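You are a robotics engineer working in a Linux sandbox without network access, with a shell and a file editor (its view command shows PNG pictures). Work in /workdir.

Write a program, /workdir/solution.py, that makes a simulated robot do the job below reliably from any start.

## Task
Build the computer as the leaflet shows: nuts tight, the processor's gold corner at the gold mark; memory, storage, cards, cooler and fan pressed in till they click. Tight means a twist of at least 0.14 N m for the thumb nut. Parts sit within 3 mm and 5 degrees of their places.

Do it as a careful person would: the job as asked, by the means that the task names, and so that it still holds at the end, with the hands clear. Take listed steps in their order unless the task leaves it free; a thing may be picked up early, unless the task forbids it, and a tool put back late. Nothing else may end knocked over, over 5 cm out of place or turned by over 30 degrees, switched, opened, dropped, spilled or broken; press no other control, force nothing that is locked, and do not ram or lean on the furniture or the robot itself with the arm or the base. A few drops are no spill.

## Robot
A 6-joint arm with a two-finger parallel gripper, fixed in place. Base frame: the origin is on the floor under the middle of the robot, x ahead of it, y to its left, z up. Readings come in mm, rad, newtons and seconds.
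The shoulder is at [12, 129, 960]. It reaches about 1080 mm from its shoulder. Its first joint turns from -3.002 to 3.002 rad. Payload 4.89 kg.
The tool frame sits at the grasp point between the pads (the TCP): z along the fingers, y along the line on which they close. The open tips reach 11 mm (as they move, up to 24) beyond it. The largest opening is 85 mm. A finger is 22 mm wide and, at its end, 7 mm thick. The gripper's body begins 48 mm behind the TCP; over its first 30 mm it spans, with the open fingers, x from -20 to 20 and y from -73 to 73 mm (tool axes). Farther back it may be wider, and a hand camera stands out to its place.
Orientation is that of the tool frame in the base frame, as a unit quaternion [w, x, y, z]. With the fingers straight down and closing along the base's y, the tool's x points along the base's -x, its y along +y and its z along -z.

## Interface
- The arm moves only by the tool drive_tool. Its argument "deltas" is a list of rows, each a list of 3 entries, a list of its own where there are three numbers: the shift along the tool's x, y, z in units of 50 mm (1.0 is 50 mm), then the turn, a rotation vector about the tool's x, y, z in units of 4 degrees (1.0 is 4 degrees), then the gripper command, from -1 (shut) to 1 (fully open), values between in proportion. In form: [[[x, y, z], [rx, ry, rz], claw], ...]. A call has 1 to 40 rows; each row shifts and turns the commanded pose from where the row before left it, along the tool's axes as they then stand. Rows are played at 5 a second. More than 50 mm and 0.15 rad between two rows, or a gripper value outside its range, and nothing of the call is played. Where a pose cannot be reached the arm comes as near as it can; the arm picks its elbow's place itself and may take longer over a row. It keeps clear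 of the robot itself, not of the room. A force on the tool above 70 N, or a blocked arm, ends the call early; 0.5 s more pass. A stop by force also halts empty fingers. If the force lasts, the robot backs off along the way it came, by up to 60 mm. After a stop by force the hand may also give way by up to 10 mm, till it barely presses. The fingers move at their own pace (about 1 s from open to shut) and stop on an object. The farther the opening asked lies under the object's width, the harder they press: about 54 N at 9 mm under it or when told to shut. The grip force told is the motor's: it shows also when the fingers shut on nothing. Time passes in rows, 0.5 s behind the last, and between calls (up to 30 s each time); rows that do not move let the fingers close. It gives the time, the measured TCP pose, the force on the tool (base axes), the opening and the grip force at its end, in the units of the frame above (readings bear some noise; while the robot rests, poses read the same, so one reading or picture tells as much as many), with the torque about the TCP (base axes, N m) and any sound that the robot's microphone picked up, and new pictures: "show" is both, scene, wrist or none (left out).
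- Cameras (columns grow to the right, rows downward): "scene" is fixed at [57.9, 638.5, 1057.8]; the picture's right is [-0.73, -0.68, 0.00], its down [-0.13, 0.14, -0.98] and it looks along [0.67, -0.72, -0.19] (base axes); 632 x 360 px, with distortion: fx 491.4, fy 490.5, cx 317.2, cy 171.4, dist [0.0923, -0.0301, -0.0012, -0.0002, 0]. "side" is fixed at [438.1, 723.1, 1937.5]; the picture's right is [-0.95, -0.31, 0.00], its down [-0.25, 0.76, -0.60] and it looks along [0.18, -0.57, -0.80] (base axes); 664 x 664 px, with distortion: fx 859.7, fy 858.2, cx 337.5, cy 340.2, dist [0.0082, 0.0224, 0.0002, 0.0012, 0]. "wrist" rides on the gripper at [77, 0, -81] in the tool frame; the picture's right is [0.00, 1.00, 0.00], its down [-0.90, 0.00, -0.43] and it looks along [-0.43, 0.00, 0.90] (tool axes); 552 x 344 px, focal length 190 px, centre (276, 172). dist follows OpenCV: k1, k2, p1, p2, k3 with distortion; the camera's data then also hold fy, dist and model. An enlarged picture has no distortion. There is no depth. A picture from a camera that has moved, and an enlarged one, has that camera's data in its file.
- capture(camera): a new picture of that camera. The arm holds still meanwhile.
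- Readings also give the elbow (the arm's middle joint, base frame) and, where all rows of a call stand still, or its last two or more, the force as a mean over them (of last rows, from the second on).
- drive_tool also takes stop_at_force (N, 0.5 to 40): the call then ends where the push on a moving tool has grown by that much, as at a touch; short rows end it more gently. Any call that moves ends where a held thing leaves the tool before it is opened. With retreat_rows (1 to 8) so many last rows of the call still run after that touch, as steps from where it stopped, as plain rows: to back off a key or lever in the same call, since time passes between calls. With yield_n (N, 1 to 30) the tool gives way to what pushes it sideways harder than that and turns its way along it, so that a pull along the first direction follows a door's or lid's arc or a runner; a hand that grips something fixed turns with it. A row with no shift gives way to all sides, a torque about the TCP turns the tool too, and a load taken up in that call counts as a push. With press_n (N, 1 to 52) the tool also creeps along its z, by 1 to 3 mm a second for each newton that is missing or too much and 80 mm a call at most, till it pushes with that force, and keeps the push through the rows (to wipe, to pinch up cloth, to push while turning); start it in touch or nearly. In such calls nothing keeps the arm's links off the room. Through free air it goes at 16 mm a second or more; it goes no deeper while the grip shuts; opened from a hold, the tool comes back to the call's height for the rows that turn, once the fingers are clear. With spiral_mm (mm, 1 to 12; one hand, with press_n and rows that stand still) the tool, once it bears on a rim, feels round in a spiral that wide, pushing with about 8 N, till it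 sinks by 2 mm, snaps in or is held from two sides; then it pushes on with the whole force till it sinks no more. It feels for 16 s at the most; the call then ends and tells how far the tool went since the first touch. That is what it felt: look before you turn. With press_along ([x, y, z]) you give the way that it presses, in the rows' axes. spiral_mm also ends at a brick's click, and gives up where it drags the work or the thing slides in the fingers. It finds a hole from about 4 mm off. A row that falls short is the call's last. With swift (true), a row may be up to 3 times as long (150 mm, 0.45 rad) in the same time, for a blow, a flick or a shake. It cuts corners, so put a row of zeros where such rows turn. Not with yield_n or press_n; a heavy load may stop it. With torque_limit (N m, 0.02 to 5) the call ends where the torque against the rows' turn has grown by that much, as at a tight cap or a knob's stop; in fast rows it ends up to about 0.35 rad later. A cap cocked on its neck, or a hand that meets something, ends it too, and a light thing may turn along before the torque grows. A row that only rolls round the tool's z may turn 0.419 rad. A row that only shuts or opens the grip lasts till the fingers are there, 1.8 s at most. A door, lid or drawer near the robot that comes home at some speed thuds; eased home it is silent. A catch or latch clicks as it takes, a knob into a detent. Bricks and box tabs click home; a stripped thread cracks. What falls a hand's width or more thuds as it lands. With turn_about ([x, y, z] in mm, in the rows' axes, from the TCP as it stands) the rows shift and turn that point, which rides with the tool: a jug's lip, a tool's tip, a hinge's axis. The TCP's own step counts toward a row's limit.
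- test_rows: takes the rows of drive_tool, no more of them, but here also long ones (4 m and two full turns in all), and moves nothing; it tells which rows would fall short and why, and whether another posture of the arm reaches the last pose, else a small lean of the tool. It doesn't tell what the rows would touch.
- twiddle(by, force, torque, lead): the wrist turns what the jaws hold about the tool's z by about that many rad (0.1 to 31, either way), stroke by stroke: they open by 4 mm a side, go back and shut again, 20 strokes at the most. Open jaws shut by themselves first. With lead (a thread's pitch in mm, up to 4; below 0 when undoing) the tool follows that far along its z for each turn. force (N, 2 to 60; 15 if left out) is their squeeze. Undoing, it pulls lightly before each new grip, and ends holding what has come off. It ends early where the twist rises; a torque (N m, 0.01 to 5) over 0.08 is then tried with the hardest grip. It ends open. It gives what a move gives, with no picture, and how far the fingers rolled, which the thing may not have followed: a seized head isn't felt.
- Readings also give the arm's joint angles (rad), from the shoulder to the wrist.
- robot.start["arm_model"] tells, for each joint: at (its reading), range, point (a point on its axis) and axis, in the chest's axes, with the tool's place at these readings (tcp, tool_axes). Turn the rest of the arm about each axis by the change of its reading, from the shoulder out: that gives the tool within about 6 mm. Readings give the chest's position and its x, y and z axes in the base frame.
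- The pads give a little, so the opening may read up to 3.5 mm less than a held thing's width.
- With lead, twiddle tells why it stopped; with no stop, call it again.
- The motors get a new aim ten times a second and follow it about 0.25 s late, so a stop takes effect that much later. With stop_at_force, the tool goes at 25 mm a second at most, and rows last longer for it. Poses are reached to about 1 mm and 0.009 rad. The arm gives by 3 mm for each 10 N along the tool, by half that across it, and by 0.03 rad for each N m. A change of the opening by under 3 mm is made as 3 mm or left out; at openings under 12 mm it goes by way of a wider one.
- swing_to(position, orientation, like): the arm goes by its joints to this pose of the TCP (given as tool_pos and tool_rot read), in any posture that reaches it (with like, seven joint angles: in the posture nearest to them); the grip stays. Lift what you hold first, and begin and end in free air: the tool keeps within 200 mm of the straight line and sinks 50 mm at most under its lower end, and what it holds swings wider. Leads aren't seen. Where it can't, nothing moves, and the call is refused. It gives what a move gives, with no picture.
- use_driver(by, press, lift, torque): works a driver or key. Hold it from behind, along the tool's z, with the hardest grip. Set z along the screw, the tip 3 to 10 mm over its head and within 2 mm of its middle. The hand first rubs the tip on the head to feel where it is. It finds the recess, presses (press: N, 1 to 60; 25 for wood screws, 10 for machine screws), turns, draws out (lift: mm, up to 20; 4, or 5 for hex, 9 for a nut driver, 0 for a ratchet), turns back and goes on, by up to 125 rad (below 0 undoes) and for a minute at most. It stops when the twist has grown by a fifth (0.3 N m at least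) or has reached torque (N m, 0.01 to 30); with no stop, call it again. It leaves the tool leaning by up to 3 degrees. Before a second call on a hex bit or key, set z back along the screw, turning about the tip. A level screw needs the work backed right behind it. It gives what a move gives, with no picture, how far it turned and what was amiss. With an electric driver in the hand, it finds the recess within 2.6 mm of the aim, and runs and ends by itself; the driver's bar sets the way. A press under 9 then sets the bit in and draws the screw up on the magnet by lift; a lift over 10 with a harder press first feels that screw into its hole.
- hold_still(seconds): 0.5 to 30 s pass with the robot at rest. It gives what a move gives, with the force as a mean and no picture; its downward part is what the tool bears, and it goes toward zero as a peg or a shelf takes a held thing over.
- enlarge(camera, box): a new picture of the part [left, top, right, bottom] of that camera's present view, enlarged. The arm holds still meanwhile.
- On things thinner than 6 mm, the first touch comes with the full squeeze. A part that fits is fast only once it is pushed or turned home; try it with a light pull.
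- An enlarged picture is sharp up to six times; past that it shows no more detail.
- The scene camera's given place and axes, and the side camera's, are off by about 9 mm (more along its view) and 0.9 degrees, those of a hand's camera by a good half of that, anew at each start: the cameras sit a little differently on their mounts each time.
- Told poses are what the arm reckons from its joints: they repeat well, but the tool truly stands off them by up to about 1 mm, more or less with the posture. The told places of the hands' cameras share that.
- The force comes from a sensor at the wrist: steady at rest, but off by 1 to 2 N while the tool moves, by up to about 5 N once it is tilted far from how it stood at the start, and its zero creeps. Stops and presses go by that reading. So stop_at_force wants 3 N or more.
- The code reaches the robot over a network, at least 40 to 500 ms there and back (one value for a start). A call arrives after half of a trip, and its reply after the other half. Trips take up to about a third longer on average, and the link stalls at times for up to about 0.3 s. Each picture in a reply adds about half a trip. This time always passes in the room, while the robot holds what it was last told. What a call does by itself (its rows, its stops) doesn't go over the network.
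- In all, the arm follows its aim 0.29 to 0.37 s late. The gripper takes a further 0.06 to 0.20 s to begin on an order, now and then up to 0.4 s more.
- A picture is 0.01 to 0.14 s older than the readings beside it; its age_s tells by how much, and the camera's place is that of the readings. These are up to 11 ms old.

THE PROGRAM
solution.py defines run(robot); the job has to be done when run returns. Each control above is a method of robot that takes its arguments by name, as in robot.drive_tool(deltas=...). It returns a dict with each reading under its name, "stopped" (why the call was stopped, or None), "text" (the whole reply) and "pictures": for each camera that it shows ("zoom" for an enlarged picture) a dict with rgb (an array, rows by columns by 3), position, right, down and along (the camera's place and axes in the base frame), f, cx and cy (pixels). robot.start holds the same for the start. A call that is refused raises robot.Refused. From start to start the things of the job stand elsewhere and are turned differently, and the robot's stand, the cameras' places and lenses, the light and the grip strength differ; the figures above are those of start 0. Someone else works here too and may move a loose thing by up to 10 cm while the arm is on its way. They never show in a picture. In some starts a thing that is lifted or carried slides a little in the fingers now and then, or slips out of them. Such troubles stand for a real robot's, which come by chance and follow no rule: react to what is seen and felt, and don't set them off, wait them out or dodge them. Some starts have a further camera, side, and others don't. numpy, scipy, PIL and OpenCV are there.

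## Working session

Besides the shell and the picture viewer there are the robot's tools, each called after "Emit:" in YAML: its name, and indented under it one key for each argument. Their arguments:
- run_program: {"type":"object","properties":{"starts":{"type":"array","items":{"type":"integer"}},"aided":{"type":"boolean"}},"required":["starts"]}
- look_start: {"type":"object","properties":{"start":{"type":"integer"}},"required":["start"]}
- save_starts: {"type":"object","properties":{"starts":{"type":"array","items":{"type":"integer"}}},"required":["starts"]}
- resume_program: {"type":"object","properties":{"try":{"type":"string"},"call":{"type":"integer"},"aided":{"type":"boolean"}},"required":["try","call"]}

Start 0 reads:
time: 0.0
tool_pos: [444.8, 284.7, 1085.5]
tool_rot: [0.0, 0.0, 1.0, 0.0]
ft_force: [0.0, 0.0, 0.0]
wrist_torque: [0.0, 0.0, 0.0]
width: 85.3
grip_force: 0.2
joint angles: [0.353, -0.066, 0.0, 1.782, 1.716, 1.571, 0.353]
elbow: [31.0, -2.9, 1384.1]
chest position: [-0.1, 0.0, 959.9]
chest axes: [[1.0, 0.0, 0.0], [0.0, 1.0, 0.0], [0.0, 0.0, 1.0]]
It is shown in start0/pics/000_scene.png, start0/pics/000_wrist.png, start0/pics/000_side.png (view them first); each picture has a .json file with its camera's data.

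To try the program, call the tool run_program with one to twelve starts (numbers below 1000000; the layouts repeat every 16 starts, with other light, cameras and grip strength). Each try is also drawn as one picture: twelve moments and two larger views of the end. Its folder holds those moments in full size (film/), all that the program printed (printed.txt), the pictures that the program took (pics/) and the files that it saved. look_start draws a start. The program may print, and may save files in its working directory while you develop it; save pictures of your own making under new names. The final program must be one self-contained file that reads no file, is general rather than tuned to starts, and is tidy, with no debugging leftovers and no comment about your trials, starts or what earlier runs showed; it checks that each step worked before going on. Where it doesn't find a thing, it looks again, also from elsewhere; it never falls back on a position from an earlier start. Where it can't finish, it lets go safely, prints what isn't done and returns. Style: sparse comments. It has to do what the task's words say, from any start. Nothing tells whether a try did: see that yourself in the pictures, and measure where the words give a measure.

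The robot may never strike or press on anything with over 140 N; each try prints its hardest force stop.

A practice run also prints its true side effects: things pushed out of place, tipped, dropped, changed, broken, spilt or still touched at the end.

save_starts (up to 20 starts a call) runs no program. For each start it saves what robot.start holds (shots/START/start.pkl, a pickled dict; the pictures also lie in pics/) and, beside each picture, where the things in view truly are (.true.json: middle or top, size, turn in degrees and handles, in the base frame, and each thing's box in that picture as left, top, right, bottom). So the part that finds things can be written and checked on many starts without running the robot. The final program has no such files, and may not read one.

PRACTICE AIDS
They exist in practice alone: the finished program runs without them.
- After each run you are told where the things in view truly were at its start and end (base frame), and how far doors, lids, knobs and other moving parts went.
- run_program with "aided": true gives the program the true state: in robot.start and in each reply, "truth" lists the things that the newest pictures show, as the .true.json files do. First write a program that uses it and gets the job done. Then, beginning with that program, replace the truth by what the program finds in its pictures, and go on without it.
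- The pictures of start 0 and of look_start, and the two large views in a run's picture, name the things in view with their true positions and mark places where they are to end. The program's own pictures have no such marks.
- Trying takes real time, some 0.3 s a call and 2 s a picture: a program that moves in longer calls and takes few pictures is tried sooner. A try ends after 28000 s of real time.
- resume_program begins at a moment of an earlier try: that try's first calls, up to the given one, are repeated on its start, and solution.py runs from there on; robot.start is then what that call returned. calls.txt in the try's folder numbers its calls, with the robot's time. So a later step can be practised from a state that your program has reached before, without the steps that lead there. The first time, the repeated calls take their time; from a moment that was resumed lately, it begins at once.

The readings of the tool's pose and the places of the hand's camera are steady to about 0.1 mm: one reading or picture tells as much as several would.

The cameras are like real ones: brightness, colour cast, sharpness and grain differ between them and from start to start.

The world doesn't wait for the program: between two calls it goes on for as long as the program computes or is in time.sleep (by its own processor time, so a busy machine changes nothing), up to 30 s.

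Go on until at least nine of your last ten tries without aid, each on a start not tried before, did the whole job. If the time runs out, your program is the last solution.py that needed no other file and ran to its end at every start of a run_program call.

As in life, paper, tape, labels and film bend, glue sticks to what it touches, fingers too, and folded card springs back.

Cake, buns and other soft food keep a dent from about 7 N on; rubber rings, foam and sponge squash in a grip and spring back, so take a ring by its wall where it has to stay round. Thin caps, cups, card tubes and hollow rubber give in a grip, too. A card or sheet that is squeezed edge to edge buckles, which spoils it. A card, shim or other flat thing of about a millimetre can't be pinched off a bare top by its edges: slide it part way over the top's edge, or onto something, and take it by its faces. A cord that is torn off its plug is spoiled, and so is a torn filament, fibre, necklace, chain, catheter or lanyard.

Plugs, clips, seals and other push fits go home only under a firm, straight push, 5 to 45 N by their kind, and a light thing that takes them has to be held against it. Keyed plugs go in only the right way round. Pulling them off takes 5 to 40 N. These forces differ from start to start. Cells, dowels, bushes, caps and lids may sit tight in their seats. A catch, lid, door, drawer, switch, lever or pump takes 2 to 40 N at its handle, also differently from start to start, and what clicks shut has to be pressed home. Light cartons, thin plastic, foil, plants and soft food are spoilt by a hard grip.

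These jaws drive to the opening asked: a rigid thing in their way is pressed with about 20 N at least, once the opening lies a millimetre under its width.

```bash
cd /workdir; ls -laR . | head -50; cat start0/pics/*.json; nproc; free -g; python3 -V
```

```text
.:
total 16
drwxr-xr-x  4 agent agent 4096 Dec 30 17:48 .
drwxr-xr-x 22 root  root  4096 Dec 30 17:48 ..
drwxr-xr-x  2 agent agent 4096 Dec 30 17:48 pics
drwxr-xr-x  3 agent agent 4096 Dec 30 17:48 start0

./pics:
total 8
drwxr-xr-x 2 agent agent 4096 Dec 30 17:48 .
drwxr-xr-x 4 agent agent 4096 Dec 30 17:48 ..

./start0:
total 12
drwxr-xr-x 3 agent agent 4096 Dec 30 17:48 .
drwxr-xr-x 4 agent agent 4096 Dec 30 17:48 ..
drwxr-xr-x 2 agent agent 4096 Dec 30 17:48 pics

./start0/pics:
total 1236
drwxr-xr-x 2 agent agent   4096 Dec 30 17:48 .
drwxr-xr-x 3 agent agent   4096 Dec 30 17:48 ..
-rw-r--r-- 1 agent agent    274 Jan  1  1970 000_scene.json
-rw-r--r-- 1 agent agent 334592 Jan  1  1970 000_scene.png
-rw-r--r-- 1 agent agent    274 Jan  1  1970 000_side.json
-rw-r--r-- 1 agent agent 631415 Jan  1  1970 000_side.png
-rw-r--r-- 1 agent agent    186 Jan  1  1970 000_wrist.json
-rw-r--r-- 1 agent agent 272039 Jan  1  1970 000_wrist.png
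{"position": [57.9, 638.5, 1057.8], "right": [-0.7293, -0.6842, 0.0], "down": [-0.132, 0.1407, -0.9812], "along": [0.6713, -0.7156, -0.193], "f": 491.4, "cx": 317.2, "cy": 171.4, "fy": 490.5, "dist": [0.0923, -0.0301, -0.0012, -0.0002, 0], "model": "radial", "age_s": 0.041}{"position": [438.1, 723.1, 1937.5], "right": [-0.9518, -0.3069, 0.0], "down": [-0.2465, 0.7646, -0.5954], "along": [0.1827, -0.5667, -0.8034], "f": 859.7, "cx": 337.5, "cy": 340.2, "fy": 858.2, "dist": [0.0082, 0.0224, 0.0002, 0.0012, 0], "model": "radial", "age_s": 0.093}{"position": [367.5, 284.3, 1167.4], "right": [-0.0003, 1.0, 0.0006], "down": [0.9029, 0.0, 0.43], "along": [0.43, 0.0007, -0.9029], "f": 190.2, "cx": 276.0, "cy": 172.0, "age_s": 0.032}2
               total        used        free      shared  buff/cache   available
Mem:               3           0           3           0           0           3
Swap:              0           0           0
Python 3.13.15
```

View /workdir/start0/pics/000_scene.png

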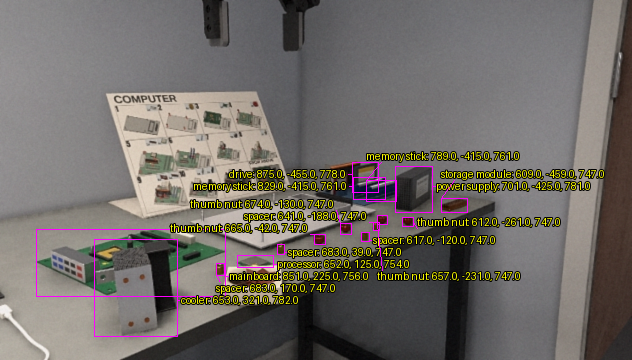

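View /workdir/start0/pics/000_wrist.png

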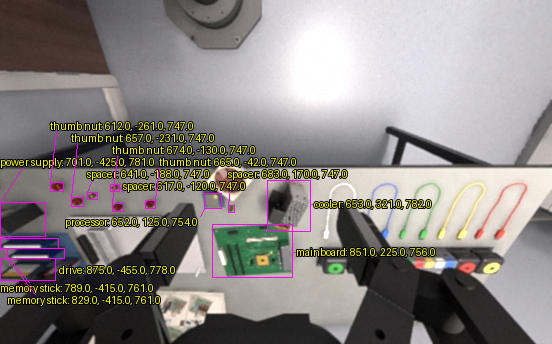

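View /workdir/start0/pics/000_side.png

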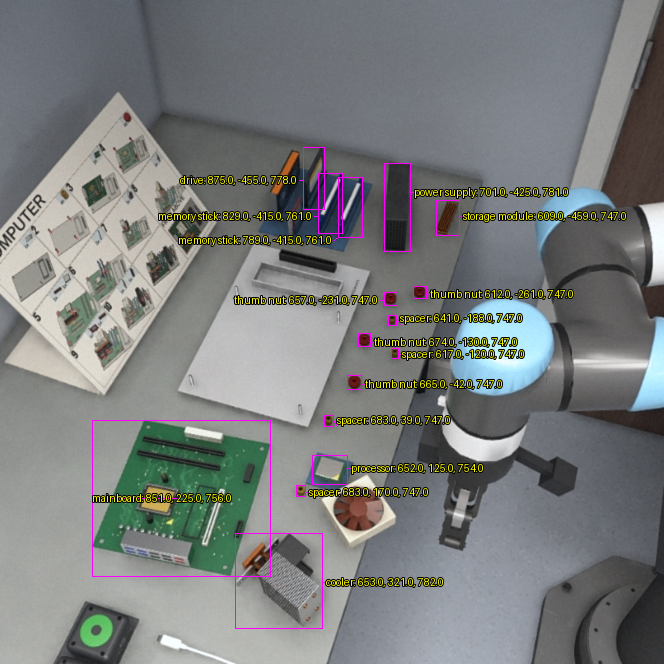

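Emit:
save_starts:
  starts: [0,1,2,3,4,5,6,7,8,9,10,11,12,13,14,15]

```text
shots/0: start.pkl, pics/000_scene.true.json, pics/000_wrist.true.json, pics/000_side.true.json
shots/1: start.pkl, pics/000_scene.true.json, pics/000_wrist.true.json, pics/000_side.true.json
shots/2: start.pkl, pics/000_scene.true.json, pics/000_wrist.true.json, pics/000_side.true.json
shots/3: start.pkl, pics/000_scene.true.json, pics/000_wrist.true.json, pics/000_side.true.json
shots/4: start.pkl, pics/000_scene.true.json, pics/000_wrist.true.json, pics/000_side.true.json
shots/5: start.pkl, pics/000_scene.true.json, pics/000_wrist.true.json, pics/000_side.true.json
shots/6: start.pkl, pics/000_scene.true.json, pics/000_wrist.true.json, pics/000_side.true.json
shots/7: start.pkl, pics/000_scene.true.json, pics/000_wrist.true.json, pics/000_side.true.json
shots/8: start.pkl, pics/000_scene.true.json, pics/000_wrist.true.json, pics/000_side.true.json
shots/9: start.pkl, pics/000_scene.true.json, pics/000_wrist.true.json, pics/000_side.true.json
shots/10: start.pkl, pics/000_scene.true.json, pics/000_wrist.true.json, pics/000_side.true.json
shots/11: start.pkl, pics/000_scene.true.json, pics/000_wrist.true.json, pics/000_side.true.json
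shots/12: start.pkl, pics/000_scene.true.json, pics/000_wrist.true.json, pics/000_side.true.json
shots/13: start.pkl, pics/000_scene.true.json, pics/000_wrist.true.json, pics/000_side.true.json
shots/14: start.pkl, pics/000_scene.true.json, pics/000_wrist.true.json, pics/000_side.true.json
shots/15: start.pkl, pics/000_scene.true.json, pics/000_wrist.true.json, pics/000_side.true.json
```

```bash
cd /workdir; ls -R shots/0; for c in scene wrist side; do echo $c; cat shots/0/pics/000_$c.true.json; echo; done; python3 -c "
import pickle
s=pickle.load(open('shots/0/start.pkl','rb'))
for k,v in s.items():
    if k=='pictures':
        for c,p in v.items(): print(c,{a:(b.shape if a=='rgb' else b) for a,b in p.items()})
    else: print(k,':',v)
"; pip list 2>/dev/null
```

```text
shots/0:
pics
start.pkl

shots/0/pics:
000_scene.json
000_scene.png
000_scene.true.json
000_side.json
000_side.png
000_side.true.json
000_wrist.json
000_wrist.png
000_wrist.true.json
scene
{"time_s": 0.0, "things": [{"name": "mainboard", "centre": [851.0, 225.0, 756.0], "size": [220.0, 210.0, 32.0], "yaw": -84.0, "tilt": 0, "foot_top_z": [740.0, 772.0], "box": [36, 229, 225, 296]}, {"name": "spacer", "centre": [683.0, 170.0, 747.0], "size": [13.0, 13.0, 14.0], "yaw": 102.0, "tilt": 0, "foot_top_z": [740.0, 754.0], "box": [216, 263, 224, 275]}, {"name": "spacer", "centre": [683.0, 39.0, 747.0], "size": [13.0, 13.0, 14.0], "yaw": -178.0, "tilt": 0, "foot_top_z": [740.0, 754.0], "box": [277, 244, 284, 254]}, {"name": "spacer", "centre": [617.0, -120.0, 747.0], "size": [13.0, 13.0, 14.0], "yaw": -132.0, "tilt": 0, "foot_top_z": [740.0, 754.0], "box": [361, 232, 369, 241]}, {"name": "spacer", "centre": [641.0, -188.0, 747.0], "size": [13.0, 13.0, 14.0], "yaw": 131.0, "tilt": 0, "foot_top_z": [740.0, 754.0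], "box": [373, 222, 379, 230]}, {"name": "processor", "centre": [652.0, 125.0, 754.0], "size": [38.0, 45.0, 4.0], "yaw": -90.0, "tilt": 0, "foot_top_z": [752.0, 756.0], "box": [237, 255, 273, 267]}, {"name": "power supply", "centre": [701.0, -425.0, 781.0], "size": [40.0, 150.0, 82.0], "yaw": 13.0, "tilt": 0, "foot_top_z": [740.0, 821.0], "box": [395, 166, 432, 212]}, {"name": "drive", "centre": [875.0, -455.0, 778.0], "size": [7.0, 100.0, 70.0], "yaw": 0.0, "tilt": 0, "foot_top_z": [743.0, 813.0], "box": [352, 162, 378, 192]}, {"name": "thumb nut", "centre": [665.0, -42.0, 747.0], "size": [21.0, 21.0, 15.0], "yaw": -45.0, "tilt": 0, "foot_top_z": [740.0, 755.0], "box": [314, 234, 325, 244]}, {"name": "thumb nut", "centre": [674.0, -130.0, 747.0], "size": [21.0, 21.0, 15.0], "yaw": 15.0, "tilt": 0, "foot_top_z": [740.0, 755.0], "box": [340, 223, 351, 234]}, {"name": "thumb nut", "centre": [657.0, -231.0, 747.0], "size": [21.0, 21.0, 15.0], "yaw": -87.0, "tilt": 0, "foot_top_z": [740.0, 755.0], "box": [377, 215, 387, 224]}, {"name": "thumb nut", "centre": [612.0, -261.0, 747.0], "size": [21.0, 21.0, 15.0], "yaw": -29.0, "tilt": 0, "foot_top_z": [740.0, 755.0], "box": [402, 217, 413, 226]}, {"name": "storage module", "centre": [609.0, -459.0, 747.0], "size": [80.0, 22.0, 14.0], "yaw": -92.0, "tilt": 0, "foot_top_z": [740.0, 754.0], "box": [441, 198, 467, 212]}, {"name": "memory stick", "centre": [789.0, -415.0, 761.0], "size": [6.0, 133.0, 36.0], "yaw": 0.0, "tilt": 2, "foot_top_z": [743.0, 779.0], "box": [366, 180, 396, 201]}, {"name": "memory stick", "centre": [829.0, -415.0, 761.0], "size": [6.0, 133.0, 36.0], "yaw": 0.0, "tilt": 2, "foot_top_z": [743.0, 779.0], "box": [353, 177, 385, 199]}, {"name": "cooler", "centre": [653.0, 321.0, 782.0], "size": [91.0, 86.0, 106.0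], "yaw": -112.0, "tilt": 90, "foot_top_z": [737.0, 827.0], "box": [94, 239, 177, 336]}]}
wrist
{"time_s": 0.0, "things": [{"name": "mainboard", "centre": [851.0, 225.0, 756.0], "size": [220.0, 210.0, 32.0], "yaw": -84.0, "tilt": 0, "foot_top_z": [740.0, 772.0], "box": [212, 224, 292, 277]}, {"name": "spacer", "centre": [683.0, 170.0, 747.0], "size": [13.0, 13.0, 14.0], "yaw": 102.0, "tilt": 0, "foot_top_z": [740.0, 754.0], "box": [228, 205, 234, 212]}, {"name": "spacer", "centre": [683.0, 39.0, 747.0], "size": [13.0, 13.0, 14.0], "yaw": -178.0, "tilt": 0, "foot_top_z": [740.0, 754.0]}, {"name": "spacer", "centre": [617.0, -120.0, 747.0], "size": [13.0, 13.0, 14.0], "yaw": -132.0, "tilt": 0, "foot_top_z": [740.0, 754.0], "box": [110, 184, 119, 191]}, {"name": "spacer", "centre": [641.0, -188.0, 747.0], "size": [13.0, 13.0, 14.0], "yaw": 131.0, "tilt": 0, "foot_top_z": [740.0, 754.0], "box": [87, 192, 97, 199]}, {"name": "processor", "centre": [652.0, 125.0, 754.0], "size": [38.0, 45.0, 4.0], "yaw": -90.0, "tilt": 0, "foot_top_z": [752.0, 756.0], "box": [204, 193, 221, 208]}, {"name": "power supply", "centre": [701.0, -425.0, 781.0], "size": [40.0, 150.0, 82.0], "yaw": 13.0, "tilt": 0, "foot_top_z": [740.0, 821.0], "box": [0, 202, 45, 236]}, {"name": "drive", "centre": [875.0, -455.0, 778.0], "size": [7.0, 100.0, 70.0], "yaw": 0.0, "tilt": 0, "foot_top_z": [743.0, 813.0], "box": [0, 258, 55, 280]}, {"name": "thumb nut", "centre": [665.0, -42.0, 747.0], "size": [21.0, 21.0, 15.0], "yaw": -45.0, "tilt": 0, "foot_top_z": [740.0, 755.0], "box": [145, 200, 155, 208]}, {"name": "thumb nut", "centre": [674.0, -130.0, 747.0], "size": [21.0, 21.0, 15.0], "yaw": 15.0, "tilt": 0, "foot_top_z": [740.0, 755.0], "box": [112, 203, 123, 211]}, {"name": "thumb nut", "centre": [657.0, -231.0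, 747.0], "size": [21.0, 21.0, 15.0], "yaw": -87.0, "tilt": 0, "foot_top_z": [740.0, 755.0], "box": [71, 197, 83, 206]}, {"name": "thumb nut", "centre": [612.0, -261.0, 747.0], "size": [21.0, 21.0, 15.0], "yaw": -29.0, "tilt": 0, "foot_top_z": [740.0, 755.0], "box": [50, 182, 63, 191]}, {"name": "storage module", "centre": [609.0, -459.0, 747.0], "size": [80.0, 22.0, 14.0], "yaw": -92.0, "tilt": 0, "foot_top_z": [740.0, 754.0]}, {"name": "memory stick", "centre": [789.0, -415.0, 761.0], "size": [6.0, 133.0, 36.0], "yaw": 0.0, "tilt": 2, "foot_top_z": [743.0, 779.0], "box": [0, 238, 58, 248]}, {"name": "memory stick", "centre": [829.0, -415.0, 761.0], "size": [6.0, 133.0, 36.0], "yaw": 0.0, "tilt": 2, "foot_top_z": [743.0, 779.0], "box": [7, 248, 64, 258]}, {"name": "cooler", "centre": [653.0, 321.0, 782.0], "size": [91.0, 86.0, 106.0], "yaw": -112.0, "tilt": 90, "foot_top_z": [737.0, 827.0], "box": [267, 180, 310, 231]}]}
side
{"time_s": 0.0, "things": [{"name": "mainboard", "centre": [851.0, 225.0, 756.0], "size": [220.0, 210.0, 32.0], "yaw": -84.0, "tilt": 0, "foot_top_z": [740.0, 772.0], "box": [92, 420, 270, 576]}, {"name": "spacer", "centre": [683.0, 170.0, 747.0], "size": [13.0, 13.0, 14.0], "yaw": 102.0, "tilt": 0, "foot_top_z": [740.0, 754.0], "box": [296, 485, 305, 496]}, {"name": "spacer", "centre": [683.0, 39.0, 747.0], "size": [13.0, 13.0, 14.0], "yaw": -178.0, "tilt": 0, "foot_top_z": [740.0, 754.0], "box": [324, 415, 333, 426]}, {"name": "spacer", "centre": [617.0, -120.0, 747.0], "size": [13.0, 13.0, 14.0], "yaw": -132.0, "tilt": 0, "foot_top_z": [740.0, 754.0], "box": [391, 348, 398, 358]}, {"name": "spacer", "centre": [641.0, -188.0, 747.0], "size": [13.0, 13.0, 14.0], "yaw": 131.0, "tilt": 0, "foot_top_z": [740.0, 754.0], "box": [388, 315, 396, 325]}, {"name":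 "processor", "centre": [652.0, 125.0, 754.0], "size": [38.0, 45.0, 4.0], "yaw": -90.0, "tilt": 0, "foot_top_z": [752.0, 756.0], "box": [312, 455, 347, 484]}, {"name": "power supply", "centre": [701.0, -425.0, 781.0], "size": [40.0, 150.0, 82.0], "yaw": 13.0, "tilt": 0, "foot_top_z": [740.0, 821.0], "box": [384, 163, 410, 251]}, {"name": "drive", "centre": [875.0, -455.0, 778.0], "size": [7.0, 100.0, 70.0], "yaw": 0.0, "tilt": 0, "foot_top_z": [743.0, 813.0], "box": [303, 147, 324, 209]}, {"name": "thumb nut", "centre": [665.0, -42.0, 747.0], "size": [21.0, 21.0, 15.0], "yaw": -45.0, "tilt": 0, "foot_top_z": [740.0, 755.0], "box": [347, 375, 361, 389]}, {"name": "thumb nut", "centre": [674.0, -130.0, 747.0], "size": [21.0, 21.0, 15.0], "yaw": 15.0, "tilt": 0, "foot_top_z": [740.0, 755.0], "box": [358, 333, 370, 346]}, {"name": "thumb nut", "centre": [657.0, -231.0, 747.0], "size": [21.0, 21.0, 15.0], "yaw": -87.0, "tilt": 0, "foot_top_z": [740.0, 755.0], "box": [384, 292, 397, 305]}, {"name": "thumb nut", "centre": [612.0, -261.0, 747.0], "size": [21.0, 21.0, 15.0], "yaw": -29.0, "tilt": 0, "foot_top_z": [740.0, 755.0], "box": [413, 286, 426, 298]}, {"name": "storage module", "centre": [609.0, -459.0, 747.0], "size": [80.0, 22.0, 14.0], "yaw": -92.0, "tilt": 0, "foot_top_z": [740.0, 754.0], "box": [436, 200, 459, 235]}, {"name": "memory stick", "centre": [789.0, -415.0, 761.0], "size": [6.0, 133.0, 36.0], "yaw": 0.0, "tilt": 2, "foot_top_z": [743.0, 779.0], "box": [338, 177, 362, 237]}, {"name": "memory stick", "centre": [829.0, -415.0, 761.0], "size": [6.0, 133.0, 36.0], "yaw": 0.0, "tilt": 2, "foot_top_z": [743.0, 779.0], "box": [318, 173, 342, 233]}, {"name": "cooler", "centre": [653.0, 321.0, 782.0], "size": [91.0, 86.0, 106.0], "yaw": -112.0, "tilt": 90, "foot_top_z":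 [737.0, 827.0], "box": [235, 533, 322, 628]}]}
stopped : None
text : time: 0.0
tool_pos: [444.8, 284.7, 1085.5]
tool_rot: [0.0, 0.0, 1.0, 0.0]
ft_force: [0.0, 0.0, 0.0]
wrist_torque: [0.0, 0.0, 0.0]
width: 85.3
grip_force: 0.2
joint angles: [0.353, -0.066, 0.0, 1.782, 1.716, 1.571, 0.353]
elbow: [31.0, -2.9, 1384.1]
chest position: [-0.1, 0.0, 959.9]
chest axes: [[1.0, 0.0, 0.0], [0.0, 1.0, 0.0], [0.0, 0.0, 1.0]]
time : 0.0
tool_pos : [444.8, 284.7, 1085.5]
tool_rot : [0.0, 0.0, 1.0, 0.0]
ft_force : [0.0, 0.0, 0.0]
wrist_torque : [0.0, 0.0, 0.0]
width : 85.3
grip_force : 0.2
joint angles : [0.353, -0.066, 0.0, 1.782, 1.716, 1.571, 0.353]
elbow : [31.0, -2.9, 1384.1]
chest position : [-0.1, 0.0, 959.9]
chest axes : [[1.0, 0.0, 0.0], [0.0, 1.0, 0.0], [0.0, 0.0, 1.0]]
scene {'position': array([  57.9,  638.5, 1057.8]), 'right': array([-0.7293, -0.6842,  0.    ]), 'down': array([-0.132 ,  0.1407, -0.9812]), 'along': array([ 0.6713, -0.7156, -0.193 ]), 'f': 491.4, 'cx': 317.2, 'cy': 171.4, 'fy': 490.5, 'dist': array([ 0.0923, -0.0301, -0.0012, -0.0002,  0.    ]), 'model': 'radial', 'age_s': 0.041, 'rgb': (360, 632, 3)}
wrist {'position': array([ 367.5,  284.3, 1167.4]), 'right': array([-3.e-04,  1.e+00,  6.e-04]), 'down': array([0.9029, 0.    , 0.43  ]), 'along': array([ 4.300e-01,  7.000e-04, -9.029e-01]), 'f': 190.2, 'cx': 276.0, 'cy': 172.0, 'age_s': 0.032, 'rgb': (344, 552, 3)}
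side {'position': array([ 438.1,  723.1, 1937.5]), 'right': array([-0.9518, -0.3069,  0.    ]), 'down': array([-0.2465,  0.7646, -0.5954]), 'along': array([ 0.1827, -0.5667, -0.8034]), 'f': 859.7, 'cx': 337.5, 'cy': 340.2, 'fy': 858.2, 'dist': array([0.0082, 0.0224, 0.0002, 0.0012, 0.    ]), 'model': 'radial', 'age_s': 0.093, 'rgb': (664, 664, 3)}
arm_model : {'at': [0.35308, -0.06702, 0.0, 1.78233, 1.71601, 1.57062, 0.35325], 'range': [[-2.96706, 2.96706], [-1.65806, 1.95477], [0.0, 0.0], [0.03491, 2.86234], [-1.15192, 4.76475], [-2.96706, 2.96706], [-3.05433, 3.05433]], 'point': [[60.0, 0.0, 0.0], [12.3, 129.5, 0.0], [12.3, 129.5, 0.0], [30.9, -3.3, 424.0], [394.8, 130.9, 367.6], [350.9, 250.0, 367.6], [444.8, 284.7, 267.7]], 'axis': [[0.0, 0.0, 1.0], [-0.3459, 0.9383, 0.0], [0.0, 0.0, 0.0], [-0.3459, 0.9383, 0.0], [0.3459, -0.9383, 0.0], [-0.9383, -0.3459, -0.0008], [0.0007, 0.0004, -1.0]], 'slides': [False, False, False, False, False, False, False], 'tcp': [444.9, 284.7, 125.7], 'tool_axes': [[-1.0, 0.0002, -0.0007], [0.0002, 1.0, 0.0004], [0.0007, 0.0004, -1.0]]}
```

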